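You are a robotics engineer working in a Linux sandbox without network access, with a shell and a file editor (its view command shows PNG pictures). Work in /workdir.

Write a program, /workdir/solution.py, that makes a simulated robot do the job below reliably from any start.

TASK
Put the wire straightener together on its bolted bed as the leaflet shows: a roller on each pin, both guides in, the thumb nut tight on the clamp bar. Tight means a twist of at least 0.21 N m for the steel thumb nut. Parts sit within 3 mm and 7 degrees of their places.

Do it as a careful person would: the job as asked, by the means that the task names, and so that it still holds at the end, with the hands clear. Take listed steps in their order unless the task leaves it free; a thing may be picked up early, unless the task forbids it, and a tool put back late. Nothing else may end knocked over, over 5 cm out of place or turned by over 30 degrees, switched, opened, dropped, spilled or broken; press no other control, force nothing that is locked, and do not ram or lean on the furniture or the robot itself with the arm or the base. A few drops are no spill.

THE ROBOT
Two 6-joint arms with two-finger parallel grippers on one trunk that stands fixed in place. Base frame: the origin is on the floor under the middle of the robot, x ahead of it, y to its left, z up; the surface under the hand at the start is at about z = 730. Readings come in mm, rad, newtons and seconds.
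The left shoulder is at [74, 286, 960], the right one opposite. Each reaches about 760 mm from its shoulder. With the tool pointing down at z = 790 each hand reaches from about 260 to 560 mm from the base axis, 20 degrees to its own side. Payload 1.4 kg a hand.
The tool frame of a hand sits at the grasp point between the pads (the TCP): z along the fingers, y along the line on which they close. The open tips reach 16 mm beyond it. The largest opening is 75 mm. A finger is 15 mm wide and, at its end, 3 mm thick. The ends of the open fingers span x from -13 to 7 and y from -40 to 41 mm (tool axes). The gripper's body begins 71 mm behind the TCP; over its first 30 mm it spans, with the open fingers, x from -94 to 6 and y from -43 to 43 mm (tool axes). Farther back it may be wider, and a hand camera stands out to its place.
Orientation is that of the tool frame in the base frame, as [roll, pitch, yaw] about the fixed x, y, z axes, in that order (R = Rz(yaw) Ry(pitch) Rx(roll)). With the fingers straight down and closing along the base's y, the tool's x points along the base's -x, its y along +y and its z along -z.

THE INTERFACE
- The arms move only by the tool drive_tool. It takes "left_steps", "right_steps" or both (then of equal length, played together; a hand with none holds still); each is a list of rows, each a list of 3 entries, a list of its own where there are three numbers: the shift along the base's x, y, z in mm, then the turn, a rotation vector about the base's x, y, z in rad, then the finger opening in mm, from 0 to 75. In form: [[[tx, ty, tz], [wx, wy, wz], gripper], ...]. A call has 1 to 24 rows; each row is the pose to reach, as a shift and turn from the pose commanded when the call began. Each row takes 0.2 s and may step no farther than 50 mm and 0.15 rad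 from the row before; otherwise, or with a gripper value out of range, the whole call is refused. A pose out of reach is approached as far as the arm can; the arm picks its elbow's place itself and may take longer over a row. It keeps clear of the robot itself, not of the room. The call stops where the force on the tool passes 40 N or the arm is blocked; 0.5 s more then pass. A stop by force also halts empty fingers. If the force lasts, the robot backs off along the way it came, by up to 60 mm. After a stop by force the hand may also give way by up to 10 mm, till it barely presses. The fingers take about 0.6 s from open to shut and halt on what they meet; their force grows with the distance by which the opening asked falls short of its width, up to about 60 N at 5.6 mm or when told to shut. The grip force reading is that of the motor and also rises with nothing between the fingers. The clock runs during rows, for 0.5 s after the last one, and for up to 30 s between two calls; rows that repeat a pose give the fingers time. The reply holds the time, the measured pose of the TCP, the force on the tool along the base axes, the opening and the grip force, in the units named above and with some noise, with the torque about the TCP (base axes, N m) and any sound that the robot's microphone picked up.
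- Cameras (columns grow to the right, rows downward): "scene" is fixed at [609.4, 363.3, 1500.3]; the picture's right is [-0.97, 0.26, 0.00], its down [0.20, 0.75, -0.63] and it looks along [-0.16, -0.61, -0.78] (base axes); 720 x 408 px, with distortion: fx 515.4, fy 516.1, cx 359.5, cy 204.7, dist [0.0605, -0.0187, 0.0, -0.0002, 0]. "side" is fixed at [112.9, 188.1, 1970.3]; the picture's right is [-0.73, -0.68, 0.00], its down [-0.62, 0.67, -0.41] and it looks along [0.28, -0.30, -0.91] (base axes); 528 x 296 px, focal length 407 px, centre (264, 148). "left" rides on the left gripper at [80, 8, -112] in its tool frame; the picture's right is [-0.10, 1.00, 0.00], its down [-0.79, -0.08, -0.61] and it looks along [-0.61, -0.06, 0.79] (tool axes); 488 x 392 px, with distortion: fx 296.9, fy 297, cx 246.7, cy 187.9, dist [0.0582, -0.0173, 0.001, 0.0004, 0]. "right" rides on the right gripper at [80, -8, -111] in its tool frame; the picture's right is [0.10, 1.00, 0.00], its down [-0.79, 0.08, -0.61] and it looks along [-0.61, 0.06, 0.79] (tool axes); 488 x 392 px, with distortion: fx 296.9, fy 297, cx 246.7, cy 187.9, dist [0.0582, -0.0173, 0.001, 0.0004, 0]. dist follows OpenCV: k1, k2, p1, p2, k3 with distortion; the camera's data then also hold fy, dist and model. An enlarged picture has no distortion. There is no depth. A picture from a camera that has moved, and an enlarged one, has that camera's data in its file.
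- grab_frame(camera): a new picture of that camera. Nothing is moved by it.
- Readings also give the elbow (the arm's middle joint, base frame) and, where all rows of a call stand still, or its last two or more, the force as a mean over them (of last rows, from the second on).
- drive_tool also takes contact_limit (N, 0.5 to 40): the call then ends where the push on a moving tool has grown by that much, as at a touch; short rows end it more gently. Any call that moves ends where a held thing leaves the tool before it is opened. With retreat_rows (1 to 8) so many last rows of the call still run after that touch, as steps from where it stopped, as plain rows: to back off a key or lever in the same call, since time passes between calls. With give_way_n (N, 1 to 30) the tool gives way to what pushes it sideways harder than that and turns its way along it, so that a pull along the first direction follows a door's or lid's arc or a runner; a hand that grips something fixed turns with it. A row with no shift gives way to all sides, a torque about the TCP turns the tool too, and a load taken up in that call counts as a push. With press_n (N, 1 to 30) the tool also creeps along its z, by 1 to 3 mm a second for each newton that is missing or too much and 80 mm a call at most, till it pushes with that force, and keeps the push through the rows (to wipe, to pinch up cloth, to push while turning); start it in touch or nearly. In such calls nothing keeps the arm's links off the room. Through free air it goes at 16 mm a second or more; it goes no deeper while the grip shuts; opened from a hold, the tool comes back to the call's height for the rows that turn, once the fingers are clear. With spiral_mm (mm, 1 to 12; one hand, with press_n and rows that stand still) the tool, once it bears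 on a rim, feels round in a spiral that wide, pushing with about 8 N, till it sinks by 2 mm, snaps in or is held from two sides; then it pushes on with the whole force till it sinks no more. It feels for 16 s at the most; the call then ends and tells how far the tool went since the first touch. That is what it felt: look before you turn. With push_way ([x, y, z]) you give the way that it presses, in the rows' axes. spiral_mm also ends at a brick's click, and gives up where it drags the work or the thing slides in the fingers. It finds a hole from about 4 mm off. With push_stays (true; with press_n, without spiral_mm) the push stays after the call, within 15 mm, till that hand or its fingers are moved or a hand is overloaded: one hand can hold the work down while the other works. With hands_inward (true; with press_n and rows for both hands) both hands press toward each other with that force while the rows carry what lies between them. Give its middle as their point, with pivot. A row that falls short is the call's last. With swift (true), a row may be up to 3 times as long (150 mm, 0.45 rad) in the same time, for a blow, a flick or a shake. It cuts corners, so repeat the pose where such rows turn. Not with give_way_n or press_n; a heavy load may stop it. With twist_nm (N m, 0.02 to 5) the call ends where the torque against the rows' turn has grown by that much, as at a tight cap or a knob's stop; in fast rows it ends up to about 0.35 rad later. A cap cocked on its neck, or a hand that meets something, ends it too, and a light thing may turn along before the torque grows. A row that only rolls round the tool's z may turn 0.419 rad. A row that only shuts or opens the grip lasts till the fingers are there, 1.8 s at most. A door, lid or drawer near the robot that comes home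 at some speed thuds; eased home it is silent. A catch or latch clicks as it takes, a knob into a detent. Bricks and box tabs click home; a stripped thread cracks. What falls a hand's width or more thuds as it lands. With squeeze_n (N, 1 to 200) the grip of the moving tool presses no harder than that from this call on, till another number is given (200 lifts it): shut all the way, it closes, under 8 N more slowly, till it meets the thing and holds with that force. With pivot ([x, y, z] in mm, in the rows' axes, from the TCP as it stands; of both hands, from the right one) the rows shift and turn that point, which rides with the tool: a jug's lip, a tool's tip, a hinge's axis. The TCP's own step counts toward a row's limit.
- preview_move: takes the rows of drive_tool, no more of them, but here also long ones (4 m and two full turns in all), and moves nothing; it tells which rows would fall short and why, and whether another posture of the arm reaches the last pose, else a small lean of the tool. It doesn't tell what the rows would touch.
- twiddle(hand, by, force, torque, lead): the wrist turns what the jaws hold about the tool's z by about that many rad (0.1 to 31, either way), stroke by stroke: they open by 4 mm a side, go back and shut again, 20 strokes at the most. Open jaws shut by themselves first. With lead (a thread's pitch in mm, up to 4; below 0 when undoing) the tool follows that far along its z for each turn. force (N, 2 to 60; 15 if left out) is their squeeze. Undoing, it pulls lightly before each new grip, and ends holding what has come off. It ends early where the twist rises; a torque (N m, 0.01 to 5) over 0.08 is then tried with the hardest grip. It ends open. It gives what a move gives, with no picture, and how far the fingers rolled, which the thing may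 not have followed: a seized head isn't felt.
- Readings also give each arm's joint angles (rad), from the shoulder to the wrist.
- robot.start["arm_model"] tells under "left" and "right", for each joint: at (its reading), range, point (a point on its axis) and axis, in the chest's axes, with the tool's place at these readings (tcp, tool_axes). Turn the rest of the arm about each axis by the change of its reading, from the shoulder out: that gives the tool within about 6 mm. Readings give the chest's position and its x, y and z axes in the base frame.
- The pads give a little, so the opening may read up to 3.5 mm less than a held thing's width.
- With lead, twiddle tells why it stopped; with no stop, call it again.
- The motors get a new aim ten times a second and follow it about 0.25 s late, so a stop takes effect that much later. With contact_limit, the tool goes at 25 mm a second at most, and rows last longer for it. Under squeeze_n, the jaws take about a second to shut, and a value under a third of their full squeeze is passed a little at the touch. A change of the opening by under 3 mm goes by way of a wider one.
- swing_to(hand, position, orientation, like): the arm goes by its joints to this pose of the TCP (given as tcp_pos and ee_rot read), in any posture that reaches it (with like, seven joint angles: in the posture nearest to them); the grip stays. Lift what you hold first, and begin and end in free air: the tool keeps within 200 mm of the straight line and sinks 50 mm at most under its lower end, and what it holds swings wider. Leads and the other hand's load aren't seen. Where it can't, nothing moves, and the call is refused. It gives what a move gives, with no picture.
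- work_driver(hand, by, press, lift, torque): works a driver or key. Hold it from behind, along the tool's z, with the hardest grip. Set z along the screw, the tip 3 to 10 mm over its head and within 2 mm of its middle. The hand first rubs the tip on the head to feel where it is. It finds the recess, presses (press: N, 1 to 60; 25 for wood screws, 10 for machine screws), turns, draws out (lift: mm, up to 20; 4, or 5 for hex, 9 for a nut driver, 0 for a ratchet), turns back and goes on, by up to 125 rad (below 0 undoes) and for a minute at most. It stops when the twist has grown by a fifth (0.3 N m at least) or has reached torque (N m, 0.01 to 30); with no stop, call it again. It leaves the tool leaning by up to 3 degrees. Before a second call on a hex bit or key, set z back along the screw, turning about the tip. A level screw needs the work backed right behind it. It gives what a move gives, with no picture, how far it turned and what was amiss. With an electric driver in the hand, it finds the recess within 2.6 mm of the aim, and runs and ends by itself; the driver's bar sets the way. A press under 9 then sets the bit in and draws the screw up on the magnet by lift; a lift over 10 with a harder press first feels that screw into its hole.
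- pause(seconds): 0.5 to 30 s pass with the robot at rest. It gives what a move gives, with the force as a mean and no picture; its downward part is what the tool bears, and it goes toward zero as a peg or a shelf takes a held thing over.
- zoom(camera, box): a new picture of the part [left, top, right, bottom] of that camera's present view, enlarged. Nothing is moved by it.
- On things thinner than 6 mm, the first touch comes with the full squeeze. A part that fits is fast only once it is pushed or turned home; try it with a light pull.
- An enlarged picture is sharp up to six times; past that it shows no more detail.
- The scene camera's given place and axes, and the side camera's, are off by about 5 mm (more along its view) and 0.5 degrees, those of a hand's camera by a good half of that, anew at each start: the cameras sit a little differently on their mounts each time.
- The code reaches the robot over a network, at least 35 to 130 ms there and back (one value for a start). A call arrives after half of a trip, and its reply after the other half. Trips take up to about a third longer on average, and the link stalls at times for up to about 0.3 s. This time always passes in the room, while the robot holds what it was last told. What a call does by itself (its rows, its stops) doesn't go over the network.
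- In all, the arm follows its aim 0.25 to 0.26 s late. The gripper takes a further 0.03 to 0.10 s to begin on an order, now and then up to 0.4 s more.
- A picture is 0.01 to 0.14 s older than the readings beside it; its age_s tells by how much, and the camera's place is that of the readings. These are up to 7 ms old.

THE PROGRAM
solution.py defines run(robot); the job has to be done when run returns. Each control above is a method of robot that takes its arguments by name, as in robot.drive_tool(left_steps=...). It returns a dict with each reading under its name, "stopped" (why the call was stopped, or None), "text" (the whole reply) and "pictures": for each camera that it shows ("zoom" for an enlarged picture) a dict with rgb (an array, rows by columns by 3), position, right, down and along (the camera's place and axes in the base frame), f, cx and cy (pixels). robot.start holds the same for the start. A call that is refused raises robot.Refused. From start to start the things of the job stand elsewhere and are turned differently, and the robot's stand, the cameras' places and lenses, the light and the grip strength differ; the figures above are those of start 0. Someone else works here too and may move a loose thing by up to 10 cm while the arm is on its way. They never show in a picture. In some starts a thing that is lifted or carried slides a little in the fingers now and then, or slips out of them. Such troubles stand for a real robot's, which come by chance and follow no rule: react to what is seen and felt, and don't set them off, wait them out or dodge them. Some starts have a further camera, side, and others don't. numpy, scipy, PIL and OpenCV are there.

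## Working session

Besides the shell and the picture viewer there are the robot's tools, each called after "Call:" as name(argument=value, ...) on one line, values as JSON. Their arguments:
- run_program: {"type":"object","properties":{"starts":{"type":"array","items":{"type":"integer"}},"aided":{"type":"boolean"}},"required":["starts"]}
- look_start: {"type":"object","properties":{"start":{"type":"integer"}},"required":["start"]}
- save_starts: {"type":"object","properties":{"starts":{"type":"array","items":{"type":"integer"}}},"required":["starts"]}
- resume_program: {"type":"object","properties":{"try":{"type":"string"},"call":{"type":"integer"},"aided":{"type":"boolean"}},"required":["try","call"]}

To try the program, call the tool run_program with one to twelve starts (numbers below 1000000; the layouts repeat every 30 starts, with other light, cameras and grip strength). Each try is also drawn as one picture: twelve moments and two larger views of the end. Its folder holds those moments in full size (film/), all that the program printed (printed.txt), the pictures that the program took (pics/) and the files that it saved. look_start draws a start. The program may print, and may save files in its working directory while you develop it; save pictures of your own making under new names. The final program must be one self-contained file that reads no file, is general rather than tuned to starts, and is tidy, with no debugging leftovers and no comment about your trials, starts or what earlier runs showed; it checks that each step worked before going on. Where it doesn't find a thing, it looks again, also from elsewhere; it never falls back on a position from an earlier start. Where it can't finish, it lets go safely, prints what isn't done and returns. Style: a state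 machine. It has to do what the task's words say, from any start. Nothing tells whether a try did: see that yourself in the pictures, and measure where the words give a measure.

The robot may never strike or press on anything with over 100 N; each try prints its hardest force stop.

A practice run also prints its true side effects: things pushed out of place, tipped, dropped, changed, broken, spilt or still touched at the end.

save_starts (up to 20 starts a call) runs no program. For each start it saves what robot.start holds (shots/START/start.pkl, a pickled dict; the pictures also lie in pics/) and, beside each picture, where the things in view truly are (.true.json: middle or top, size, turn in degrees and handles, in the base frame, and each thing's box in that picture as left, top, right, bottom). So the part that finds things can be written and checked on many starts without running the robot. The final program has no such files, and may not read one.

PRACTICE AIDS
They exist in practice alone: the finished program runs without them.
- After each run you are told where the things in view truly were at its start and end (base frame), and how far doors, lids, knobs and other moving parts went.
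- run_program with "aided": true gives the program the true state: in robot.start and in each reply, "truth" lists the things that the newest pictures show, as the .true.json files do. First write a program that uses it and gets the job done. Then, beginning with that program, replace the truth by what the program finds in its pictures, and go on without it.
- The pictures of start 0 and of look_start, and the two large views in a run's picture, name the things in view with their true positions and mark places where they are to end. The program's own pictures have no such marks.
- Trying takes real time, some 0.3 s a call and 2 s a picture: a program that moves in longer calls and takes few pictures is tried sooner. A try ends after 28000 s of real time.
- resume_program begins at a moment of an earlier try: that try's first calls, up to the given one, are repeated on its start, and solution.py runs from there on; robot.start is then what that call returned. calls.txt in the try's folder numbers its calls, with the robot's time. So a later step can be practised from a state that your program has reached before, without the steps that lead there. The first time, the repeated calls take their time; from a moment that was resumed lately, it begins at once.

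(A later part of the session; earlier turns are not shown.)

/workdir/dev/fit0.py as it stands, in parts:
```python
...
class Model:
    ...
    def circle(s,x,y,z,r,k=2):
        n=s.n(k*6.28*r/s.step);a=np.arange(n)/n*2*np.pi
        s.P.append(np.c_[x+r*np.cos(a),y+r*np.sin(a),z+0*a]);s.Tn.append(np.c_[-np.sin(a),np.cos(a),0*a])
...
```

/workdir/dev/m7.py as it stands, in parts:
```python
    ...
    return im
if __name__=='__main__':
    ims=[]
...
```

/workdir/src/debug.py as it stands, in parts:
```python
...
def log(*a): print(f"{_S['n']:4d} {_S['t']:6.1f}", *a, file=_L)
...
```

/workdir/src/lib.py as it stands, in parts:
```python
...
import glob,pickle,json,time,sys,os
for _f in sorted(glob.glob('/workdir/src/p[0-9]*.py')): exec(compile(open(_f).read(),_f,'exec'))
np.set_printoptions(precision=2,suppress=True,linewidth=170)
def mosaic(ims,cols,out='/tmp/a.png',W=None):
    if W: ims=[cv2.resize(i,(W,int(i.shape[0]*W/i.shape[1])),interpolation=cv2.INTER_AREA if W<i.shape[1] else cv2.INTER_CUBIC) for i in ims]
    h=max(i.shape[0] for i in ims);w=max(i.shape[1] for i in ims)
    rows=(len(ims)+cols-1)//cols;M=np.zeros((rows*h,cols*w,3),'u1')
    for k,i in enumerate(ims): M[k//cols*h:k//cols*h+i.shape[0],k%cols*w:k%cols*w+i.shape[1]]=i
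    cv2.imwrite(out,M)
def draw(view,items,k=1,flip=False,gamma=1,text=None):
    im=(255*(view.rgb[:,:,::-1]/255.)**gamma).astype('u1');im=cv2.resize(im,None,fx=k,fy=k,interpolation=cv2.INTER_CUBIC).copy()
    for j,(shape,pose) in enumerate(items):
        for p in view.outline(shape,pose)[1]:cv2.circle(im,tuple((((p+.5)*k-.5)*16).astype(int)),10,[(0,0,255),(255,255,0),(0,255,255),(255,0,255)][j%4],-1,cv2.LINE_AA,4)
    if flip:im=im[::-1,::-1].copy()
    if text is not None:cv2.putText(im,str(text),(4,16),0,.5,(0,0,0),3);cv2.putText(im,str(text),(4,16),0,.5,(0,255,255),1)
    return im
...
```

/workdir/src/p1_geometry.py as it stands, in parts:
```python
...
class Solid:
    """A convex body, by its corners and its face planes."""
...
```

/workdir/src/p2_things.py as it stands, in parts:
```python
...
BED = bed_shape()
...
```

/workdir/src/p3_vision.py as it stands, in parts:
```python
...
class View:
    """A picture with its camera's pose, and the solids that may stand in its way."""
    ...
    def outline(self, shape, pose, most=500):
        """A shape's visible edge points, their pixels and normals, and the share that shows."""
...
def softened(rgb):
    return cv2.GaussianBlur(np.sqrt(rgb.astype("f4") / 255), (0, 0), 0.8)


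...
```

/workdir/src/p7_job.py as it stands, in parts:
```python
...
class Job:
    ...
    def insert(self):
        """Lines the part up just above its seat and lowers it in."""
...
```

```bash
cd /workdir; cut -c1-190 runs/011_start0/log.txt | head -120
```

```text
   1    0.0 room -318.0 -429.0
   1    0.0 SURVEY cpu 1
   2    4.7   travel l (-258.6 389.7 290.0 yaw -160 lean 0.0) miss [-5.4 -0.4 -0.8 | -0.2 0.5 -0.1] F [1.1 0.2 0.7] gap 74.9
   3    6.9   travel r (-243.0 -283.8 290.0 yaw -180 lean 0.0) miss [-2.6 -2.8 -1.3 | -0.3 0.4 0.2] F [2.1 0.  2.1] gap 75.0
   9    6.9   loose ['roller -195,116 0.83', 'roller -221,-127 0.80', 'roller -70,-337 0.79', 'bar 73,-160 0.79', 'roller -91,-274 0.78', 'block -127,-81 0.77', 'rack -82,-172 0.77', 'roller
   9    6.9 CHOOSE cpu 7
   9    6.9   PLAN slide block left cost 4.5 width 44 pick (-131.5 -70.8 27.9 yaw 112 lean 30.0) place (3.0 11.5 43.8 yaw 90 lean 30.0) seat
   9    6.9 APPROACH cpu 7
  10   18.1   travel l (-103.9 71.2 158.2 yaw 146 lean 30.0) miss [1.1 -2.9 -2.4 | -0.1 0.3 0.8] F [-0.2  0.1  1. ] gap 74.9
  11   18.1   camera pic 12 wide True sup 0.66 shown 0.98 [0.2 13.6 -8.4 | 1.2 3.8 1.9] sd [1.0 1.1 1.5 | 0.2 0.3 0.2]
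  12   21.2   travel l (-90.6 -0.9 125.4 yaw -179 lean 25.0) miss [0.1 -1.8 2.6 | -0.7 -0.2 0.1] F [0.1 0.8 0.4] gap 74.9
  13   21.2   camera pic 14 wide True sup 0.64 shown 0.99 [-1.4 -0.6 1.5 | 0.0 0.0 -0.3] sd [0.6 1.6 0.9 | 0.2 0.2 0.2]
  14   25.8   travel l (-31.8 84.8 125.4 yaw 111 lean 25.0) miss [0.4 2.1 -3.7 | 0.4 0.0 0.0] F [ 0.9 -0.6  1.1] gap 74.9
  15   25.8   camera pic 16 wide True sup 0.66 shown 0.86 [-0.7 -2.2 1.7 | 0.7 0.7 0.1] sd [0.9 0.5 0.9 | 0.2 0.2 0.1]
  16   29.3   travel l (-67.6 1.0 136.3 yaw 142 lean 21.5) miss [-0.3 -1.9 2.1 | -0.3 -0.1 0.0] F [ 2.1 -1.2  0.4] gap 74.9
  17   29.3   camera pic 18 wide True sup 0.69 shown 0.82 [-1.8 0.4 -1.6 | -0.2 -0.3 -0.1] sd [0.8 1.4 1.0 | 0.2 0.2 0.2]
  18   32.9   travel l (-97.1 91.0 133.4 yaw 162 lean 49.7) miss [-1.8 2.6 -0.6 | 0.2 -0.0 0.2] F [ 1.5 -1.8  0.1] gap 74.9
  19   32.9   camera pic 20 wide True sup 0.64 shown 0.93 [1.3 0.1 -3.1 | -0.2 0.6 -0.1] sd [0.9 0.8 1.0 | 0.1 0.2 0.2]
  20   36.4   travel l (-131.5 -70.8 85.3 yaw 112 lean 30.0) miss [1.7 -2.9 1.9 | -0.3 -0.2 0.1] F [-2.5  3.5  0.5] gap 52.1
  21   36.4   locate slide block pic 22 score 0.71 [-0.6 -1.2 -0.2 | 0.2 0.3 0.1] (-127.7 -82.6 7.8 yaw -68 lean 0.4)
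  21   36.4   truth [-126.8  -85.3    8. ] yaw -67 tilt 0
  21   36.4 GRASP cpu 9
  22   38.4   glide l (-132.0 -72.1 39.2 yaw 113 lean 29.7) miss [-2.9 3.1 -2.4 | 0.2 0.0 0.0] F [-0.5 -0.5  1. ] gap 52.1
  23   38.4   locate slide block pic 24 score 0.69 [-0.8 -1.4 -0.8 | 0.1 -0.3 0.0] (-128.5 -84.0 7.1 yaw -67 lean 0.3)
  24   39.8   glide l (-132.8 -73.3 34.4 yaw 113 lean 29.9) miss [0.5 -1.8 0.5 | -0.3 0.1 0.1] F [-0.6  0.4  0.9] gap 52.1
  25   41.0   glide l (-132.8 -73.3 34.4 yaw 113 lean 29.9) miss [0.6 -0.5 0.9 | 0.0 -0.1 -0.2] F [ 2.3 -2.8 -2.2] gap 52.1
  26   42.4   glide l (-132.8 -73.4 26.9 yaw 113 lean 29.9) miss [-1.3 1.1 -1.8 | 0.4 0.5 -0.0] F [-1.7  2.4  0.2] gap 52.1
  27   43.6   glide l (-132.9 -73.5 27.0 yaw 112 lean 29.7) miss [-0.6 0.2 -1.3 | 0.1 -0.1 -0.1] F [ 0.   0.3 -1.6] gap 52.1
  28   44.9   glide l (-133.0 -73.5 27.0 yaw 112 lean 29.6) miss [-0.0 0.5 0.5 | 0.2 0.1 0.1] F [-1.   1.8 -1.6] gap 52.1
  29   46.1   fingers 0 -> 43.9 60.1 N, hand moved [-0.3 0.0 -0.2 | -0.0 0.0 -0.0]
  30   47.9   glide l (-132.9 -73.5 96.4 yaw 112 lean 29.7) miss [-3.9 7.0 -7.1 | 1.5 1.0 0.1] F [ 0.   0.2 -6.5] gap 43.9
  30   47.9 CARRY cpu 9
  31   50.5   travel l (2.9 11.9 96.3 yaw 90 lean 29.7) miss [2.7 1.8 0.1 | 0.7 -0.6 0.4] F [-6.   3.6 -5.2] gap 43.9
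  32   50.5   camera pic 33 wide False sup 0.63 shown 0.40 [-1.0 2.9 0.4 | 0.1 0.0 0.3] sd [0.5 0.5 0.6 | 0.2 0.2 0.1]
  33   50.5   fit BLOCK pic 34 sup 0.68 shown 0.98 [-2.3 0.0 -0.8 | 0.2 -0.2 -0.2] sd [0.1 0.0 0.1 | 0.1 0.1 0.1]
  33   50.5 INSERT cpu 9
  34   52.8   glide l (2.8 13.5 56.5 yaw 90 lean 29.4) miss [0.4 0.4 1.0 | 0.3 0.0 0.0] F [-1.   0.7 -4. ] gap 43.9
  35   52.8   camera pic 36 wide False sup 0.65 shown 0.43 [0.4 -0.5 -0.3 | 0.3 -0.1 0.2] sd [0.4 0.2 0.4 | 0.1 0.1 0.1]
  36   54.4   glide l (2.8 13.5 53.0 yaw 90 lean 29.4) miss [-0.8 0.7 0.1 | -0.2 0.2 0.3] F [ 6.1 -1.7 -3.7] gap 43.9
  37   55.7   glide l (2.9 13.6 53.0 yaw 90 lean 29.7) miss [-0.9 -0.1 -1.5 | -0.2 -0.0 0.0] F [-0.6  0.9 -3.7] gap 43.9
  38   56.9   glide l (2.9 13.6 53.0 yaw 90 lean 29.7) miss [0.9 -0.8 0.9 | -0.1 -0.2 -0.3] F [-6.5  3.7 -3.6] gap 43.9
  39   58.1   glide l (2.9 13.6 53.0 yaw 90 lean 29.7) miss [-0.4 0.2 0.1 | 0.0 -0.0 -0.1] F [ 5.9 -2.  -4.7] gap 43.9
  40   60.4   glide l (2.8 13.5 44.5 yaw 90 lean 29.4) miss [-0.2 0.0 0.2 | -0.2 0.2 0.3] F [-2.5  1.5 -3.4] gap 43.9
  41   61.8   glide l (2.8 13.5 41.5 yaw 90 lean 29.4) miss [-0.2 -1.0 1.2 | -0.6 0.1 0.1] F [ 4.3 -1.5  3.1] gap 43.9
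  41   61.8   truth [ 3.9 -3.8 26. ] yaw -90 tilt 1
  41   61.8 RELEASE cpu 9
  42   62.9   fingers 50 -> 49.9 0.0 N, hand moved [0.4 -2.3 1.4 | -0.5 -0.0 -0.2]
  43   63.9   glide l (3.0 10.3 53.6 yaw 90 lean 30.5) miss [1.5 -4.0 3.7 | -1.1 -0.1 -0.2] F [-0.7  1.2 -1.3] gap 49.9
  44   65.6   glide l (3.0 10.3 85.5 yaw 90 lean 30.5) miss [1.7 -3.3 2.1 | -1.2 -0.5 -0.3] F [ 1.3  0.2 -1.4] gap 50.3
  45   65.6   camera pic 46 wide False sup 0.58 shown 0.51 [-1.7 -1.9 -0.6 | -0.2 0.0 -0.3] sd [0.5 0.3 0.4 | 0.1 0.2 0.1]
  45   65.6   fit BLOCK pic 46 sup 0.76 shown 0.84 [0.2 0.8 5.4 | -4.5 1.0 -0.6] sd [0.1 0.4 0.3 | 0.2 0.6 0.2]
  45   65.6   truth [ 3.9 -3.8 22. ] yaw -90 tilt 5
  45   65.6 CHOOSE cpu 9
  45   65.6   PLAN clamp bar right cost 1.7 width 22 pick (70.6 -162.0 20.6 yaw -136 lean 30.0) place (34.5 -0.0 47.2 yaw 180 lean 30.0) seat
  45   65.6 APPROACH cpu 9
  47   72.4   travel l (-258.6 389.7 290.0 yaw -160 lean 0.0) miss [1.5 -0.7 2.1 | -0.1 -0.4 0.1] F [1.6 0.4 0.5] gap 74.8
  48   76.1   travel r (-107.0 -66.5 158.2 yaw -148 lean 30.0) miss [-2.1 4.1 -2.3 | 0.6 0.6 0.1] F [-1.3 -0.7  1.4] gap 75.0
  49   76.1   camera pic 50 wide True sup 0.65 shown 0.84 [-11.3 6.1 4.7 | 4.7 -0.1 -3.6] sd [1.0 1.2 1.3 | 0.2 0.3 0.2]
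  50   79.5   travel r (-35.6 -83.3 125.4 yaw -113 lean 25.0) miss [0.8 2.4 1.5 | 0.6 -0.0 -0.1] F [-4.5 -1.4 -0.4] gap 75.0
  51   79.5   camera pic 52 wide True sup 0.63 shown 0.80 [0.1 -3.5 -3.4 | 0.6 -0.4 -0.2] sd [0.9 0.5 0.9 | 0.2 0.2 0.1]
  52   84.1   travel r (-90.4 5.0 125.4 yaw 177 lean 25.0) miss [-0.3 0.1 -2.5 | -0.1 0.0 -0.1] F [0.9 0.1 0.2] gap 75.0
  53   84.1   camera pic 54 wide True sup 0.60 shown 0.94 [-1.6 1.2 -3.9 | 0.4 -0.1 0.2] sd [0.7 1.6 1.0 | 0.2 0.2 0.2]
  54   87.8   travel r (-28.2 -61.5 136.3 yaw -152 lean 21.5) miss [0.9 -0.2 2.7 | -0.1 -0.1 0.1] F [-5.2 -1.8 -1.5] gap 75.0
  55   87.8   camera pic 56 wide True sup 0.66 shown 0.87 [-2.2 -1.2 -1.8 | 0.1 -0.4 -0.4] sd [1.1 0.8 1.1 | 0.2 0.3 0.1]
  56   91.6   travel r (-122.4 -52.3 133.4 yaw -132 lean 49.7) miss [-1.7 0.9 3.0 | 0.8 -0.1 -0.1] F [ 2.5  0.8 -0.9] gap 75.0
  57   91.6   camera pic 58 wide True sup 0.61 shown 0.68 [1.0 -0.7 -3.2 | 0.3 0.1 1.0] sd [1.1 1.3 1.2 | 0.2 0.2 0.3]
  58   95.2   travel r (70.6 -162.0 85.3 yaw -136 lean 30.0) miss [1.3 -1.1 -0.1 | -0.2 -0.5 0.0] F [-4.5 -0.4  0.5] gap 29.7
  59   95.2   locate clamp bar pic 60 score 0.76 [-1.1 1.2 -2.0 | -0.7 1.2 0.5] (72.0 -158.3 3.7 yaw 135 lean 1.3)
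  59   95.2   truth [  74.5 -162.6    6. ] yaw -46 tilt 0
  59   95.2 GRASP cpu 11
  60   97.5   glide r (69.8 -160.6 33.1 yaw -136 lean 28.7) miss [-0.7 -1.0 -1.5 | -0.2 0.1 0.2] F [ 0.4 -0.7  1.5] gap 29.7
  61   97.5   locate clamp bar pic 62 score 0.80 [0.9 1.0 -1.8 | -0.1 -1.0 -0.5] (72.9 -157.3 1.9 yaw 134 lean 0.8)
  62   98.9   glide r (70.4 -159.6 27.3 yaw -136 lean 29.3) miss [0.9 0.5 2.4 | 0.0 0.0 -0.3] F [ 2.8 -0.2  0. ] gap 29.7
  63  100.2   glide r (70.4 -159.5 27.3 yaw -136 lean 29.3) miss [-1.7 0.1 -2.4 | 0.1 0.2 -0.2] F [2.6 1.3 0.2] gap 29.7
  64  101.3   glide r (70.4 -159.5 27.3 yaw -136 lean 29.3) miss [1.2 0.4 0.7 | 0.1 -0.2 0.1] F [-4.1 -0.9  0.3] gap 29.7
  65  102.6   glide r (70.4 -159.6 27.3 yaw -136 lean 29.3) miss [1.2 -0.0 1.7 | 0.2 -0.1 -0.1] F [-0.2 -0.2 -0.9] gap 29.7
  66  104.2   glide r (70.4 -159.6 16.8 yaw -136 lean 29.5) miss [-1.0 -0.2 -1.4 | -0.0 0.2 -0.0] F [-5.4 -2.   2.8] gap 29.8
  67  105.4   glide r (70.4 -159.6 16.8 yaw -136 lean 29.5) miss [2.6 0.3 2.7 | 0.1 -0.5 -0.1] F [-1.1  0.9 -1.3] gap 29.7
  68  106.6   glide r (70.4 -159.6 16.8 yaw -136 lean 29.3) miss [-2.3 1.6 -1.0 | -0.1 0.4 0.1] F [ 0.  -0.9  2.1] gap 29.7
  69  107.8   glide r (70.4 -159.4 16.8 yaw -135 lean 29.0) miss [5.0 1.2 4.9 | 0.2 -0.8 0.1] F [1.3 0.  0.2] gap 29.7
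  70  109.0   fingers 0 -> 20.9 59.9 N, hand moved [0.0 -0.2 -0.2 | -0.1 -0.1 0.0]
  71  110.9   glide r (70.4 -159.6 94.2 yaw -136 lean 29.3) miss [-1.4 -3.2 -2.0 | -0.1 0.3 -0.5] F [ 0.   0.1 -1.7] gap 20.9
  71  110.9 CARRY cpu 11
  72  114.1   travel r (38.5 0.2 93.7 yaw -179 lean 30.3) miss [-2.0 2.1 -0.8 | 0.1 0.3 0.5] F [ 0.1  0.  -0.3] gap 21.1
  73  114.1   camera pic 74 wide False sup 0.52 shown 0.23 [-2.8 -1.8 -2.5 | 0.1 -0.0 0.0] sd [0.8 0.7 0.7 | 0.1 0.3 0.2]
  74  114.1   fit BAR pic 75 sup 0.72 shown 0.80 [-0.8 0.4 -0.8 | -0.1 -0.2 0.4] sd [0.1 0.0 0.2 | 0.2 0.1 0.1]
  74  114.1 INSERT cpu 11
  75  115.9   glide r (38.6 -0.0 81.0 yaw -179 lean 30.1) miss [-1.9 -1.7 -0.6 | 0.1 0.1 0.1] F [-1.  -1.4  0.4] gap 21.0
  76  115.9   camera pic 77 wide False sup 0.59 shown 0.21 [-0.8 0.2 0.3 | 0.1 -0.3 -0.0] sd [0.4 0.7 0.5 | 0.1 0.2 0.2]
  77  117.5   glide r (38.6 -0.0 77.5 yaw -179 lean 30.1) miss [-2.3 -1.8 4.3 | 0.1 -0.3 -0.0] F [ 0.5  0.5 -1.3] gap 21.0
  78  118.9   glide r (38.6 -0.0 77.5 yaw -179 lean 30.1) miss [-4.2 -2.1 0.7 | 0.2 -0.2 -0.3] F [ 3.7  1.6 -0.9] gap 21.1
  79  120.3   glide r (38.6 0.0 77.5 yaw -179 lean 30.2) miss [-5.0 -3.0 -2.2 | -0.2 0.2 -0.0] F [-3.7 -1.7 -1.1] gap 21.1
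  80  121.7   glide r (38.6 0.0 77.5 yaw -179 lean 30.2) miss [-3.2 -2.0 0.1 | 0.1 -0.2 -0.0] F [ 3.5  2.2 -0.6] gap 21.1
  81  123.9   glide r (38.6 -0.0 69.0 yaw -179 lean 30.1) miss [-4.2 -2.2 4.7 | -0.1 -0.0 -0.0] F [-5.5 -2.8  5.2] gap 21.1
  82  125.2   glide r (38.6 -0.0 81.0 yaw -179 lean 30.1) miss [-5.6 -3.3 -0.5 | -0.2 0.1 -0.1] F [ 2.3  2.1 -2.3] gap 21.1
  83  125.2   camera pic 84 wide False sup 0.55 shown 0.21 [-0.1 0.7 -1.1 | -0.4 0.2 -0.5] sd [0.3 0.6 0.4 | 0.1 0.1 0.2]
  84  126.7   glide r (38.6 -0.0 77.5 yaw -179 lean 30.1) miss [-2.8 -1.4 -0.9 | -0.1 -0.1 -0.0] F [-5.1 -3.9 -1. ] gap 21.1
  85  127.9   glide r (38.6 -0.0 77.5 yaw -179 lean 30.1) miss [-4.6 -1.8 -2.2 | -0.1 0.2 0.0] F [ 0.6  0.3 -0.5] gap 21.1
  86  129.5   glide r (38.6 -0.0 77.5 yaw -179 lean 30.1) miss [-5.6 -3.7 -2.0 | -0.5 0.8 0.1] F [ 1.7  0.8 -0.1] gap 21.1
  87  131.0   glide r (38.6 -0.0 77.5 yaw -179 lean 30.1) miss [-1.9 -1.0 -1.1 | 0.3 -0.3 -0.2] F [ 2.9  2.  -2.6] gap 21.1
  88  133.0   glide r (38.6 -0.0 69.0 yaw -179 lean 30.1) miss [1.4 0.9 2.9 | 0.3 -0.3 0.0] F [-5.7 -3.3  0. ] gap 21.1
  89  135.4   glide r (38.6 -0.0 50.0 yaw -179 lean 30.1) miss [1.2 1.1 1.9 | 0.2 -0.0 0.0] F [-5.8 -2.6  2.6] gap 21.1
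  89  135.4   truth [39.9 -2.7 37. ] yaw -89 tilt 0
  89  135.4 RELEASE cpu 12
  90  136.6   fingers 28 -> 28.0 0.1 N, hand moved [0.6 0.1 -0.5 | 0.1 -0.3 0.0]
  91  137.8   glide r (40.4 1.2 63.9 yaw -179 lean 30.4) miss [2.6 1.4 5.6 | 0.4 -0.6 -0.0] F [ 0.8  0.4 -0.9] gap 28.0
  92  139.2   glide r (36.6 -1.0 85.5 yaw -179 lean 30.4) miss [2.3 0.1 4.4 | 0.2 -0.8 -0.1] F [ 2.9  1.6 -0.8] gap 28.0
  93  139.2   camera pic 94 wide False sup 0.61 shown 0.22 [0.0 -1.1 -0.3 | 0.4 -0.4 0.6] sd [0.9 0.6 0.7 | 0.1 0.3 0.2]
  93  139.2   fit BAR pic 94 sup 0.65 shown 0.94 [1.0 0.1 2.1 | -5.4 3.4 -0.4] sd [0.6 0.1 0.5 | 0.6 0.4 0.2]
  93  139.2   truth [38.9 -2.7 35. ] yaw -90 tilt 7
  93  139.2 CHOOSE cpu 12
  93  139.2   PLAN pin right cost 0.8 width 10 pick (-160.6 -171.1 57.2 yaw -160 lean 25.0) place (-9.3 24.5 55.4 yaw -149 lean 25.3) seat
  93  139.2 APPROACH cpu 14
  94  145.3   travel r (-160.6 -171.1 85.4 yaw -160 lean 25.0) miss [3.3 0.3 1.5 | 0.2 -0.1 0.1] F [ 1.   1.7 -1.4] gap 18.1
  95  145.3   locate pin pic 96 score 0.50 [1.2 -2.1 -3.0 | 0.4 -0.3 0.4] (-156.9 -172.2 29.8 yaw 89 lean 0.1)
  95  145.3   truth [-156.4 -175.5   33. ] yaw -91 tilt 0
  95  145.3 GRASP cpu 14
  96  146.9   glide r (-159.5 -173.3 74.3 yaw -160 lean 25.4) miss [0.3 -1.2 -1.5 | -0.5 0.3 -0.2] F [-0.1 -0.3  1.4] gap 18.1
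  97  146.9   locate pin pic 98 score 0.44 [-0.1 0.1 -0.7 | 0.3 -0.6 0.2] (-157.0 -172.1 29.1 yaw 89 lean 0.8)
  98  148.5   glide r (-159.3 -174.7 85.4 yaw -160 lean 25.0) miss [2.7 0.8 2.7 | 0.2 -0.7 -0.0] F [ 0.4  0.5 -0.8] gap 18.1
```

```bash
cd /workdir; cat > src/rec.py <<'E'
import sys;sys.path.insert(0,'/workdir/src')
from lib import *
SH={k:v.shape for k,v in list(globals().items()) if isinstance(v,Kind)};SH['BED']=BED
def load(run):
    R=pickle.load(open(f'/workdir/runs/{run}/rec.pkl','rb'))
    return R
def view_of(run,r):
    v=View.__new__(View);v.__dict__=dict(r['view']);v.screens=[Solid(*s) for s in v.screens]
    f=glob.glob(f"/workdir/runs/{run}/pics/{r['pic']:03d}_*.png")[0]
    v.rgb=cv2.imread(f)[:,:,::-1].copy();v.soft=softened(v.rgb);return v
if __name__=='__main__':
    run=sys.argv[1];pics=list(map(int,sys.argv[2].split(',')));R=load(run);ims=[]
    k=float(sys.argv[3]) if len(sys.argv)>3 else 1
    for p in pics:
        rs=[r for r in R if r['pic']==p]
        v=view_of(run,rs[-1]);im=None
        im=draw(v,[],k,gamma=.8)
        for j,r in enumerate(rs):
            w=view_of(run,r)
            for q in w.outline(SH[r['shape']],r['pose'],250)[1]:cv2.circle(im,tuple((((q+.5)*k-.5)*16).astype(int)),12,[(0,0,255),(255,255,0),(0,255,255)][j%3],-1,cv2.LINE_AA,4)
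        im=im[::-1,::-1].copy();cv2.putText(im,str(p),(4,16),0,.5,(0,255,255),1);ims.append(im)
    mosaic(ims,int(sys.argv[4]) if len(sys.argv)>4 else 3)
E
ls runs/011_start0/pics | sed -n '9,40p' | grep png | tr '\n' ' '; python3 src/rec.py 011_start0 24,34,36,62,75,77,94,96,98
```

```text
001_zoom.png 005_scene.png 006_zoom.png 007_zoom.png 008_zoom.png 009_zoom.png 011_zoom.png 014_left.png 016_left.png 019_left.png 021_left.png 024_left.png 026_zoom.png 029_zoom.png 040_left.png 041_zoom.png Traceback (most recent call last):
  File "/workdir/src/rec.py", line 16, in <module>
    v=view_of(run,rs[-1]);im=None
  File "/workdir/src/rec.py", line 9, in view_of
    f=glob.glob(f"/workdir/runs/{run}/pics/{r['pic']:03d}_*.png")[0]
      ~~~~~~~~~~~~~~~~~~~~~~~~~~~~~~~~~~~~~~~~~~~~~~~~~~~~~~~~~~~^^^
IndexError: list index out of range
```

```bash
cd /workdir; python3 - <<'E'
p=open('src/rec.py').read()
p=p.replace('''    f=glob.glob(f"/workdir/runs/{run}/pics/{r['pic']:03d}_*.png")[0]
''','''    f=picfile(run,r['pic'])
''').replace('def view_of','''def picfile(run,pic):
    calls=[int(l.split()[0])+1 for l in open(f'/workdir/runs/{run}/calls.txt') if 'zoom' in l or 'grab' in l]
    files=sorted([f for f in glob.glob(f'/workdir/runs/{run}/pics/*.png') if '/000_' not in f],key=lambda f:int(os.path.basename(f).split('_')[0]))
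    return files[calls.index(pic)]
def view_of''')
open('src/rec.py','w').write(p)
E
python3 src/rec.py 011_start0 24,34,36,62,75,77,94,96,98 && echo ok
```

```text
ok
```

View /tmp/a.png

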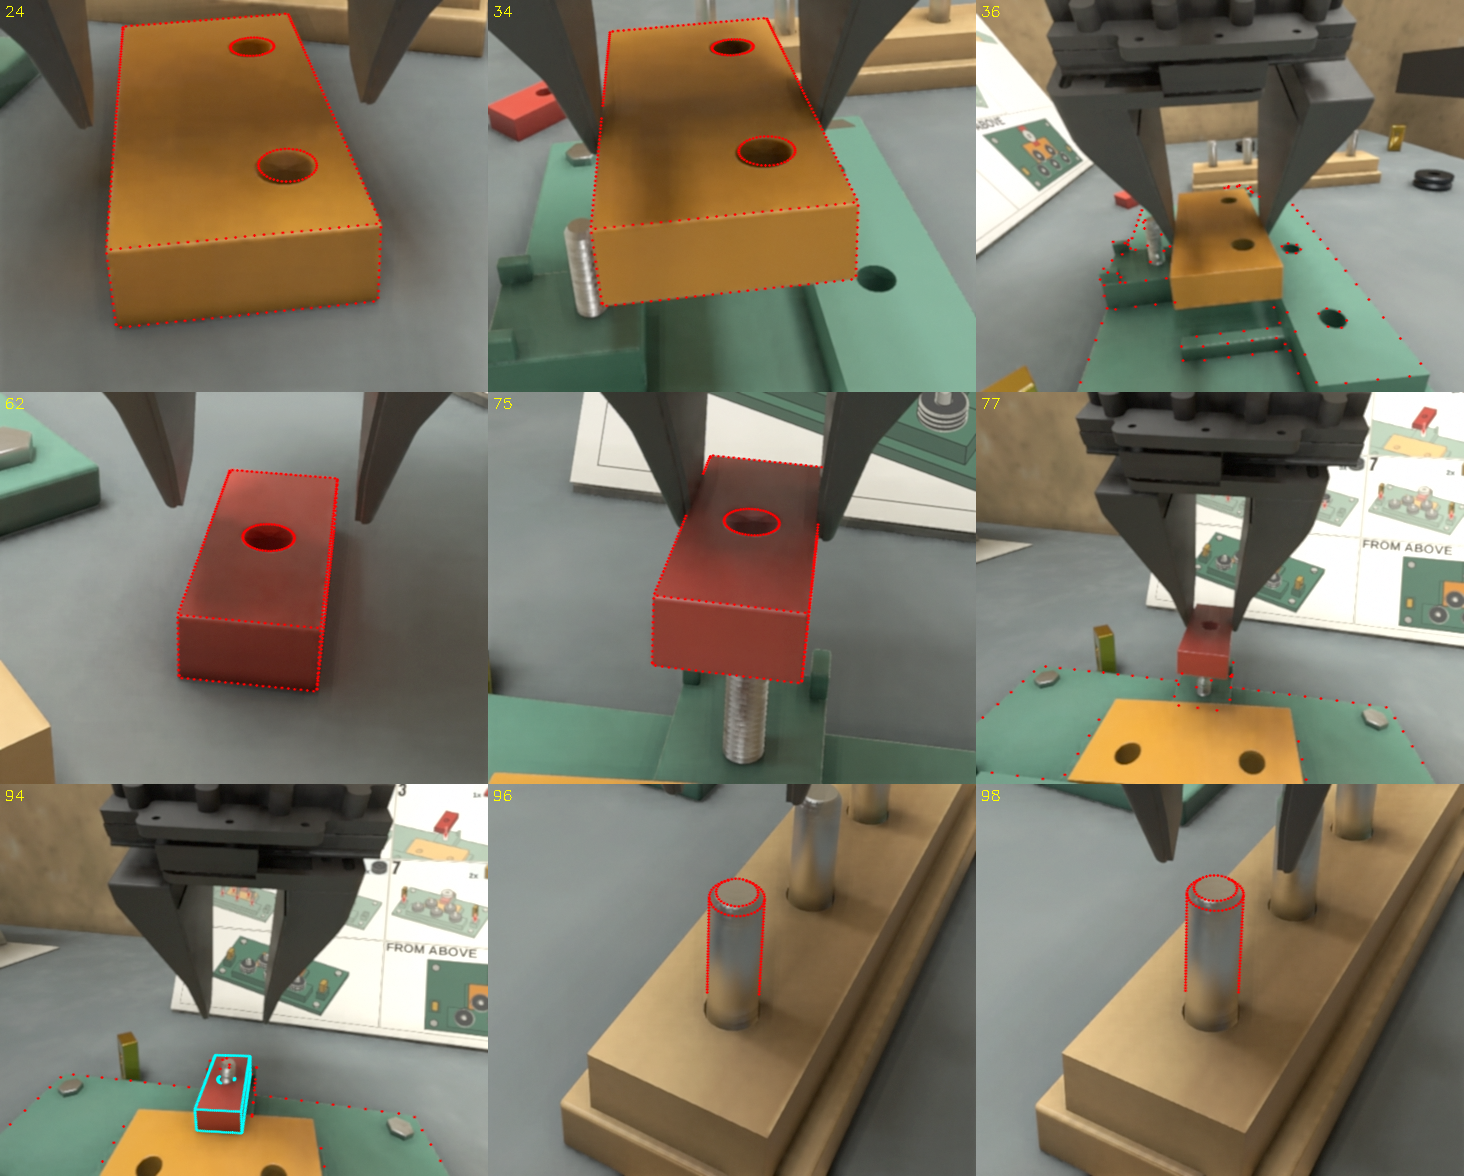

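```bash
cd /workdir; tail -32 dev/e3.py | cut -c1-200; echo ------; tail -40 dev/e5.py | cut -c1-200; grep -E "glide|GRASP|INSERT|RELEASE|fingers|truth|PLAN" runs/011_start1/log.txt | cut -c1-150 | sed -n '60,150p'
```

```text
    z=np.cross([0,0,1.],v);z/=np.linalg.norm(z)
    if z[0]<0:z=-z
    y=-v;x=np.cross(y,z)
    R1=np.array([x,y,z]).T;x=v;y=np.cross(z,x);R2=np.array([x,y,z]).T
    for R,gs in((R1,(0,)),(R2,(0,30,75))):
        b.go('left',p,R,it=2)
        for g in gs:
            b.rel('left',[0,0,0],[0,0,0],g,hold=4)
            b.pic('scene',boxat(sc,p-25*z,3.5),'f')
            if g==0:b.pic('scene',boxat(sc,p-70*z,1.3),'f')
    b.go('left',np.array([400,200,1050.]),toolR(0,.5))
    b.go('left',np.array([330,130,900.]),toolR(0,0))
    for g in (0,10,30,50,75):
        b.rel('left',[0,0,0],[0,0,0],g,hold=4);c=b.pic('left',None,'own');print(g,b.r['left_opening'],b.r['left_grasp_force'])
        if g in(0,30):b.pic('left',[244-61,130,244+61,228],'own')
    b.go('left',np.array([250,380,1000.]),toolR(0,0))
    for h,s in(('right',1),('left',-1)):
        b.go(h,np.array([450,-s*100,900.]),toolR(s*.4,.3))
        n=0
        while n<18:
            p=np.array([rng.uniform(450,600),rng.uniform(-130,80),rng.uniform(830,930)]);R=toolR(s*.5+rng.uniform(-1.1,1.1),rng.uniform(0,.7))
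            k=ik(h,p,R)
            if k['d']>505 or abs(k['roll'])>1.8 or k['q5']<.1 or k['q5']>1.45:continue
            c=p+R@[80,0,-112];u=R.T@(np.array([520,-16,745])-c);u/=np.linalg.norm(u)
            if u@[-.45,0,.89]<.93 or c[2]<850:continue
            n+=1;b.go(h,p,R);b.pic(h,None,'cal')
        if h=='right':
            b.go(h,np.array([520,-30,820.]),toolR(.4,.5),it=2);b.pic(h,None,'step')
            for d in ([1,0,0],[1,0,0],[1,0,0],[2,0,0],[-2,0,0],[-2,0,0],[-2,0,0],[0,2,0],[0,2,0],[0,2,0],[0,-2,0],[0,-2,0],[0,-2,0],[0,0,-3],[0,0,-3],[0,0,-6],[0,0,3],[0,0,3],[0,0,6]):
                b.rel(h,d,[0,0,0]);b.pic(h,None,'step')
        b.go(h,np.array([250,-s*380,1000.]),toolR(0,0))
    b.save()
------
def run(robot):
    b=Bot(robot);h='right';rng=np.random.default_rng(0)
    b.go('left',np.array([230,380,1020.]),toolR(0.3,0))
    b.go(h,np.array([480,-100,900.]),toolR(.4,.4))
    p=np.array([540,-40,840.]);R=toolR(.45,.5)
    b.r=robot.swing_to(hand=h,position=p.tolist(),orientation=Rot.from_matrix(R).as_euler('xyz').tolist())
    k=ik(h,p,R);q=np.array([k[n] for n in('yaw','q2','q4','q5','q6','roll')]);q0=q.copy();C=T(R,p);d=np.ones(6);amp=np.radians([.8,1.2,1.6,2.5,2.5,3])
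    for i in range(70):
        if i<48:
            d=np.where(abs(q-q0)>amp,-np.sign(q-q0),d);qn=q+d*amp/np.array([5,6,5.5,4.5,6.5,5])
        else: qn=q0+rng.uniform(-1,1,6)*amp
        rows=[]
        for f in ((.5,1,1,1) if i<60 else (.1,.35,.65,.9,1,1,1,1)):
            N=chain(h,q+(qn-q)*f)[0];rows.append([(N[:3,3]-C[:3,3]).tolist(),rlog(N[:3,:3]@C[:3,:3].T).tolist(),75])
        b.r=robot.drive_tool(right_steps=rows);C=N;q=qn;b.pic(h,None,q.copy())
    b.save()
 106  155.3   glide r (-6.7 26.4 70.9 yaw -136 lean 13.7) miss [0.1 0.5 -0.6 | -0.0 0.2 0.1] F [-1.8 -0.9  1.5] gap 8.8
 107  156.5   glide r (-6.7 26.4 70.9 yaw -136 lean 13.7) miss [0.4 -0.4 -2.4 | -0.1 -0.1 0.1] F [-0.5  0.2 -2. ] gap 8.8
 108  158.2   glide r (-6.9 26.6 62.4 yaw -136 lean 13.7) miss [-0.3 -0.5 0.9 | -0.0 -0.0 -0.2] F [1.4 0.6 0.5] gap 8.8
 109  160.0   glide r (-6.9 26.6 53.4 yaw -136 lean 13.7) miss [-0.7 -0.6 1.6 | 0.2 -0.2 -0.1] F [ 0.5 -0.1  0.8] gap 8.8
 109  160.0   truth [-8.6 28.5 34. ] yaw -68 tilt 0
 109  160.0 RELEASE cpu 27
 110  161.4   fingers 16 -> 15.5 0.0 N, hand moved [1.1 0.8 -1.1 | 0.0 -0.0 0.1]
 111  162.7   glide r (-6.5 26.7 71.9 yaw -136 lean 13.9) miss [-0.3 -0.3 1.0 | -0.1 0.1 -0.0] F [ 0.3  0.3 -1.2] gap 15.5
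 112  163.9   glide r (-6.5 26.7 85.2 yaw -136 lean 13.9) miss [-0.2 -0.2 1.7 | -0.1 0.1 -0.0] F [ 0.  -0.2 -2. ] gap 15.5
 113  163.9   truth [-8.6 28.5 31. ] yaw -68 tilt 0
 113  163.9   PLAN pin right cost 0.1 width 10 pick (-35.0 -165.3 56.9 yaw -160 lean 10.0) place (-36.5 -0.1 55.0 yaw -146 lean 10.2) seat
 115  173.1   truth [ -37.7 -163.3   33. ] yaw -94 tilt 0
 115  173.1 GRASP cpu 34
 116  174.4   glide r (-37.1 -168.1 73.8 yaw -159 lean 10.5) miss [-0.5 0.8 -0.1 | 0.1 -0.3 -0.1] F [0.5 0.  2. ] gap 17.6
 118  175.7   glide r (-36.5 -166.8 67.9 yaw -161 lean 9.6) miss [1.3 -0.3 1.5 | 0.1 -0.2 0.2] F [-3.6 -0.3  0.5] gap 17.6
 119  176.9   glide r (-36.5 -166.9 67.9 yaw -161 lean 9.6) miss [0.4 -0.3 -0.6 | -0.1 0.1 0.1] F [-0.4 -0.7  0.7] gap 17.6
 120  178.6   glide r (-36.5 -166.8 51.9 yaw -161 lean 9.6) miss [-1.4 0.1 -0.1 | 0.1 0.3 0.1] F [-0.3 -0.2  0.7] gap 17.6
 121  179.8   glide r (-36.5 -166.8 51.9 yaw -161 lean 9.6) miss [0.9 0.1 0.5 | 0.0 -0.2 -0.0] F [ 0.7 -0.3 -0.4] gap 17.6
 122  181.0   glide r (-36.5 -166.8 51.9 yaw -161 lean 9.6) miss [-0.4 0.0 -0.5 | 0.0 0.1 -0.0] F [ 0.8 -0.1  0.2] gap 17.6
 123  182.2   fingers 0 -> 8.7 57.2 N, hand moved [-0.2 -0.1 0.2 | -0.0 0.1 0.1]
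 124  183.9   glide r (-36.5 -166.8 69.9 yaw -161 lean 9.6) miss [2.0 0.2 -0.4 | 0.2 0.0 -0.2] F [ 0.6 -0.5 -2.6] gap 8.7
 125  185.3   glide r (-36.5 -166.8 112.5 yaw -161 lean 9.6) miss [3.2 0.4 0.0 | 0.2 -0.4 0.0] F [-0.1 -0.3 -1.2] gap 8.7
 128  187.9 INSERT cpu 34
 129  190.1   glide r (-36.2 -0.3 75.0 yaw -146 lean 10.4) miss [-1.6 -1.1 -1.8 | -0.2 0.3 0.1] F [-3.5 -2.5 -0.3] gap 8.7
 131  191.4   glide r (-36.0 -0.5 71.5 yaw -146 lean 10.4) miss [-0.1 -0.7 0.7 | -0.2 -0.0 -0.0] F [-1.6 -0.8  0.1] gap 8.7
 132  192.5   glide r (-36.0 -0.5 71.5 yaw -146 lean 10.4) miss [3.2 2.9 2.3 | 0.6 -0.6 -0.1] F [-4.8 -2.9  0. ] gap 8.7
 133  193.9   glide r (-36.0 -0.5 71.5 yaw -146 lean 10.4) miss [-1.7 -1.5 -1.3 | -0.2 0.3 0.0] F [ 0.2 -0.3  0. ] gap 8.7
 134  195.1   glide r (-36.0 -0.5 71.5 yaw -146 lean 10.4) miss [-1.0 -0.7 -0.2 | -0.1 0.2 -0.1] F [-1.8 -1.7 -1. ] gap 8.7
 135  197.2   glide r (-36.2 -0.3 63.0 yaw -146 lean 10.4) miss [-0.2 -0.2 1.1 | 0.2 0.2 -0.0] F [-0.9  0.3  1.2] gap 8.7
 136  199.0   glide r (-36.2 -0.3 54.0 yaw -146 lean 10.4) miss [-0.4 0.4 0.8 | 0.2 0.2 -0.0] F [ 0.3 -0.3  0.5] gap 8.7
 136  199.0   truth [-37.7   1.7  34. ] yaw -78 tilt 1
 136  199.0 RELEASE cpu 34
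 137  200.2   fingers 16 -> 15.5 0.0 N, hand moved [-0.1 -0.4 -0.8 | -0.1 -0.1 -0.0]
 138  201.6   glide r (-36.6 -0.4 72.0 yaw -146 lean 10.4) miss [0.3 0.7 -0.1 | 0.1 0.1 0.1] F [ 1.1  1.2 -1.2] gap 15.5
 139  202.9   glide r (-36.6 -0.4 85.1 yaw -146 lean 10.4) miss [0.2 0.2 0.6 | -0.0 0.0 0.1] F [ 0.3 -0.1 -1.3] gap 15.5
 140  202.9   truth [-37.7   2.7  31. ] yaw -79 tilt 0
 140  202.9   PLAN roller right cost 0.2 width 32 pick (-18.8 -322.3 19.5 yaw 170 lean 15.0) place (-5.9 27.6 58.8 yaw -150 lean 15.0) seat
 142  209.8   truth [ -21.6 -319.4    7. ] yaw 112 tilt 0
 142  209.8 GRASP cpu 37
 143  211.9   glide r (-19.2 -325.9 30.8 yaw 170 lean 13.3) miss [-2.6 0.6 -2.2 | 0.1 0.4 0.1] F [-1.5 -0.1  0.6] gap 39.8
 145  213.2   glide r (-20.6 -324.9 27.8 yaw 171 lean 12.8) miss [3.5 -0.5 1.0 | -0.1 -0.5 0.0] F [-3.4  0.9  0.8] gap 39.8
 146  214.4   glide r (-20.6 -324.9 27.8 yaw 171 lean 12.8) miss [-0.8 -0.0 0.2 | -0.0 -0.0 0.1] F [ 2.5 -0.5 -1.6] gap 39.8
 147  216.0   glide r (-20.6 -324.8 15.3 yaw 171 lean 12.8) miss [-0.0 0.2 0.3 | 0.0 -0.1 -0.1] F [ 0.3 -0.2  0.5] gap 39.8
 148  217.1   fingers 0 -> 30.9 56.9 N, hand moved [0.0 0.0 -0.2 | 0.0 0.0 -0.1]
 149  218.9   glide r (-20.6 -324.7 89.9 yaw 171 lean 12.8) miss [1.5 0.6 -0.6 | 0.1 -0.0 0.0] F [ 0.1 -0.6 -2.5] gap 30.9
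 152  222.9 INSERT cpu 38
 153  224.4   glide r (-5.7 27.2 78.1 yaw -150 lean 14.7) miss [-0.3 -1.3 0.3 | -0.3 0.1 0.2] F [-3.5 -3.8 -0.5] gap 30.9
 155  225.9   glide r (-5.5 27.0 74.6 yaw -150 lean 14.7) miss [0.8 0.9 1.4 | 0.2 -0.1 0.0] F [-2.7 -2.8 -0.6] gap 30.9
 156  227.1   glide r (-5.5 27.0 74.6 yaw -150 lean 14.7) miss [1.4 0.9 1.6 | 0.2 -0.3 0.1] F [ 1.2 -0.4 -0.5] gap 30.9
 157  228.3   glide r (-5.5 27.0 74.6 yaw -150 lean 14.7) miss [-2.1 -1.6 -2.9 | -0.2 0.3 -0.0] F [ 1.1  1.9 -1.2] gap 30.9
 158  229.7   glide r (-5.5 27.0 74.6 yaw -150 lean 14.7) miss [-1.1 -0.9 -2.1 | -0.1 0.1 0.1] F [-4.3 -4.2 -0.7] gap 30.9
 159  231.6   glide r (-5.5 27.0 66.1 yaw -150 lean 14.7) miss [-0.4 -0.4 -0.9 | 0.0 0.0 0.0] F [-3.9 -4.   0.3] gap 30.9
 160  233.0   glide r (-5.5 27.0 59.1 yaw -150 lean 14.7) miss [-0.8 -0.0 0.6 | 0.0 0.0 0.1] F [-0.7  0.   0.6] gap 30.9
 160  233.0   truth [-7.6 29.5 48. ] yaw 152 tilt 1
 160  233.0 RELEASE cpu 38
 161  234.2   fingers 38 -> 37.8 0.1 N, hand moved [1.5 1.2 -0.6 | 0.2 -0.4 -0.0]
 162  235.4   glide r (-4.9 28.2 73.7 yaw -150 lean 15.2) miss [0.7 0.7 0.5 | 0.1 -0.1 0.0] F [ 0.2  0.1 -1.7] gap 37.8
 163  236.6   glide r (-4.9 28.2 85.3 yaw -150 lean 15.2) miss [1.8 0.8 0.9 | 0.1 -0.4 -0.1] F [ 2.7  3.  -1.8] gap 37.8
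 164  236.6   truth [-8.6 28.5 33. ] yaw 152 tilt 0
 164  236.6   PLAN guide right cost 0.3 width 10 pick (75.3 -306.4 38.8 yaw 143 lean 10.0) place (-21.5 -99.1 49.2 yaw 180 lean 9.9) seat
 166  240.8   truth [  71.5 -305.    18. ] yaw 50 tilt 0
 166  240.8 GRASP cpu 38
 167  242.5   glide r (73.1 -311.9 50.7 yaw 140 lean 10.2) miss [1.4 -0.1 -0.1 | 0.0 -0.2 -0.2] F [-4.8  0.1  0.8] gap 18.0
 169  243.8   glide r (73.1 -311.3 47.0 yaw 141 lean 9.7) miss [-0.2 0.2 1.5 | 0.2 0.1 0.1] F [-0.4  0.2  0.7] gap 18.0
 170  245.6   glide r (73.1 -311.3 31.0 yaw 141 lean 9.7) miss [-1.8 -0.2 0.0 | -0.1 0.2 -0.0] F [-2.9  0.   1.3] gap 18.0
 171  246.8   glide r (73.1 -311.3 31.0 yaw 141 lean 9.7) miss [-0.2 -0.0 0.9 | -0.0 0.0 -0.0] F [-0.1 -0.2  1. ] gap 18.0
 172  247.9   fingers 0 -> 9.3 56.9 N, hand moved [-0.5 0.3 -0.2 | 0.1 -0.1 0.1]
 173  249.7   glide r (73.1 -311.2 108.0 yaw 141 lean 9.9) miss [-1.5 -0.0 -0.1 | -0.0 0.2 -0.1] F [ 1.  -1.1 -2. ] gap 0.0
 175  251.8   fingers 18 -> 18.0 0.1 N, hand moved [1.2 0.1 -0.3 | -0.1 0.1 -0.0]
 176  253.0   glide r (72.6 -309.3 109.4 yaw 141 lean 9.8) miss [1.5 -0.1 0.2 | -0.0 -0.0 0.0] F [-6.4  0.2 -1. ] gap 18.0
 184  256.8   PLAN guide right cost 0.6 width 16 pick (-118.9 136.7 39.2 yaw -136 lean 15.0) place (-21.7 -99.9 49.5 yaw -90 lean 15.1) seat
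 186  269.6   truth [-119.9  139.1   18. ] yaw -140 tilt 0
 186  269.6 GRASP cpu 46
 187  271.4   glide r (-118.3 139.6 56.8 yaw -141 lean 15.5) miss [0.6 -1.2 0.2 | 0.0 0.1 0.0] F [ 0.2 -1.1  1.7] gap 24.0
 189  272.6   glide r (-119.6 138.4 54.1 yaw -140 lean 16.1) miss [0.1 -0.4 -0.8 | 0.2 0.1 -0.2] F [ 3.2  4.7 -0.8] gap 24.0
 190  274.2   glide r (-119.6 138.4 38.1 yaw -140 lean 16.1) miss [1.2 1.5 -0.6 | 0.2 -0.1 0.0] F [-3.2 -5.   0.3] gap 24.0
 191  275.4   glide r (-119.6 138.4 38.1 yaw -140 lean 16.1) miss [-0.1 0.4 0.9 | -0.1 0.2 0.1] F [ 1.9  1.  -0.5] gap 24.0
 192  276.5   fingers 0 -> 14.7 56.9 N, hand moved [0.1 -0.2 -0.1 | 0.0 -0.1 -0.1]
 193  278.3   glide r (-119.6 138.4 108.2 yaw -140 lean 16.1) miss [-1.9 -1.6 -1.8 | -0.1 0.2 0.3] F [ 1.4  0.5 -1.6] gap 14.7
 196  281.7 INSERT cpu 46
 197  283.9   glide r (-21.0 -101.6 69.8 yaw -90 lean 17.1) miss [0.3 1.2 -1.9 | -0.2 -0.1 -0.1] F [-3.2 -1.3  0.2] gap 14.7
 199  285.4   glide r (-21.0 -101.6 66.3 yaw -90 lean 17.1) miss [-0.2 0.5 0.3 | -0.0 0.1 -0.0] F [ 3.4  1.7 -0.8] gap 14.7
 200  286.5   glide r (-21.0 -101.6 66.3 yaw -90 lean 17.1) miss [0.4 -0.5 0.0 | 0.0 -0.1 0.1] F [ 0.4 -0.4 -0.9] gap 14.7
 201  287.7   glide r (-21.0 -101.7 66.3 yaw -90 lean 17.2) miss [-0.1 0.6 1.1 | 0.1 0.3 0.1] F [-1.4  0.2 -0.4] gap 14.7
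 202  288.9   glide r (-21.0 -101.7 66.3 yaw -90 lean 17.2) miss [0.2 -0.1 1.3 | -0.0 0.2 -0.1] F [ 1.9  0.7 -1.1] gap 14.7
 203  291.5   glide r (-21.0 -101.6 57.8 yaw -90 lean 17.1) miss [-0.3 0.8 1.2 | 0.3 -0.0 0.1] F [-2.6 -0.6  1.2] gap 14.7
 204  293.2   glide r (-21.0 -101.6 48.8 yaw -90 lean 17.1) miss [-0.6 0.9 -0.0 | 0.4 -0.0 0.0] F [-0.6 -0.5  0.4] gap 14.7
 204  293.2   truth [-23.3 -97.4  32. ] yaw -90 tilt 2
 204  293.2 RELEASE cpu 46
 205  294.4   fingers 22 -> 21.9 0.1 N, hand moved [0.6 -0.6 -0.6 | -0.3 -0.0 -0.0]
 206  295.8   glide r (-21.0 -101.3 66.2 yaw -90 lean 17.2) miss [-0.1 -0.3 0.8 | -0.1 -0.0 0.0] F [ 0.   1.  -2.1] gap 21.9
```

```bash
cd /workdir; sed -n 1,60p dev/base.py | grep -n "def pic" -A12; cat > /tmp/t10.py <<'E'
import sys;sys.path.insert(0,'/workdir/src')
from lib import *
L=pickle.load(open('/workdir/runs/009_start0/log.pkl','rb'))
print(type(L),len(L),type(L[0]),L[0].keys() if hasattr(L[0],'keys') else [type(x) for x in L[0]])
E
python3 /tmp/t10.py
```

```text
42:    def pic(s,cam,box=None,tag=''):
43-        r=s.robot.grab_frame(camera=cam) if box is None else s.robot.zoom(camera=cam,box=[int(b) for b in box])
44-        c=list(r['pictures'].values())[0];s.log.append(dict(tag=tag,cam=cam,box=box,pic=c,truth=r.get('truth'),r={k:v for k,v in s.r.items() if k not in('pictures','truth')}))
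45-        return c
46-    def save(s): pickle.dump(s.log,open('log.pkl','wb'))
47-def proj(c,P):
48-    d=np.asarray(P,float)-np.array(c['position']); x=d@np.array(c['right']);y=d@np.array(c['down']);z=d@np.array(c['along'])
49-    x=x/z;y=y/z
50-    if 'dist' in c:
51-        k1,k2,p1,p2,k3=c['dist'];r2=x*x+y*y;g=1+k1*r2+k2*r2*r2
52-        x,y=x*g+2*p1*x*y+p2*(r2+2*x*x),y*g+p1*(r2+2*y*y)+2*p2*x*y
53-    return np.stack([c['cx']+c['f']*x,c['cy']+c.get('fy',c['f'])*y],-1)
54-def boxat(c,P,zoom):
<class 'list'> 70 <class 'dict'> dict_keys(['tag', 'cam', 'box', 'pic', 'truth', 'r'])
```

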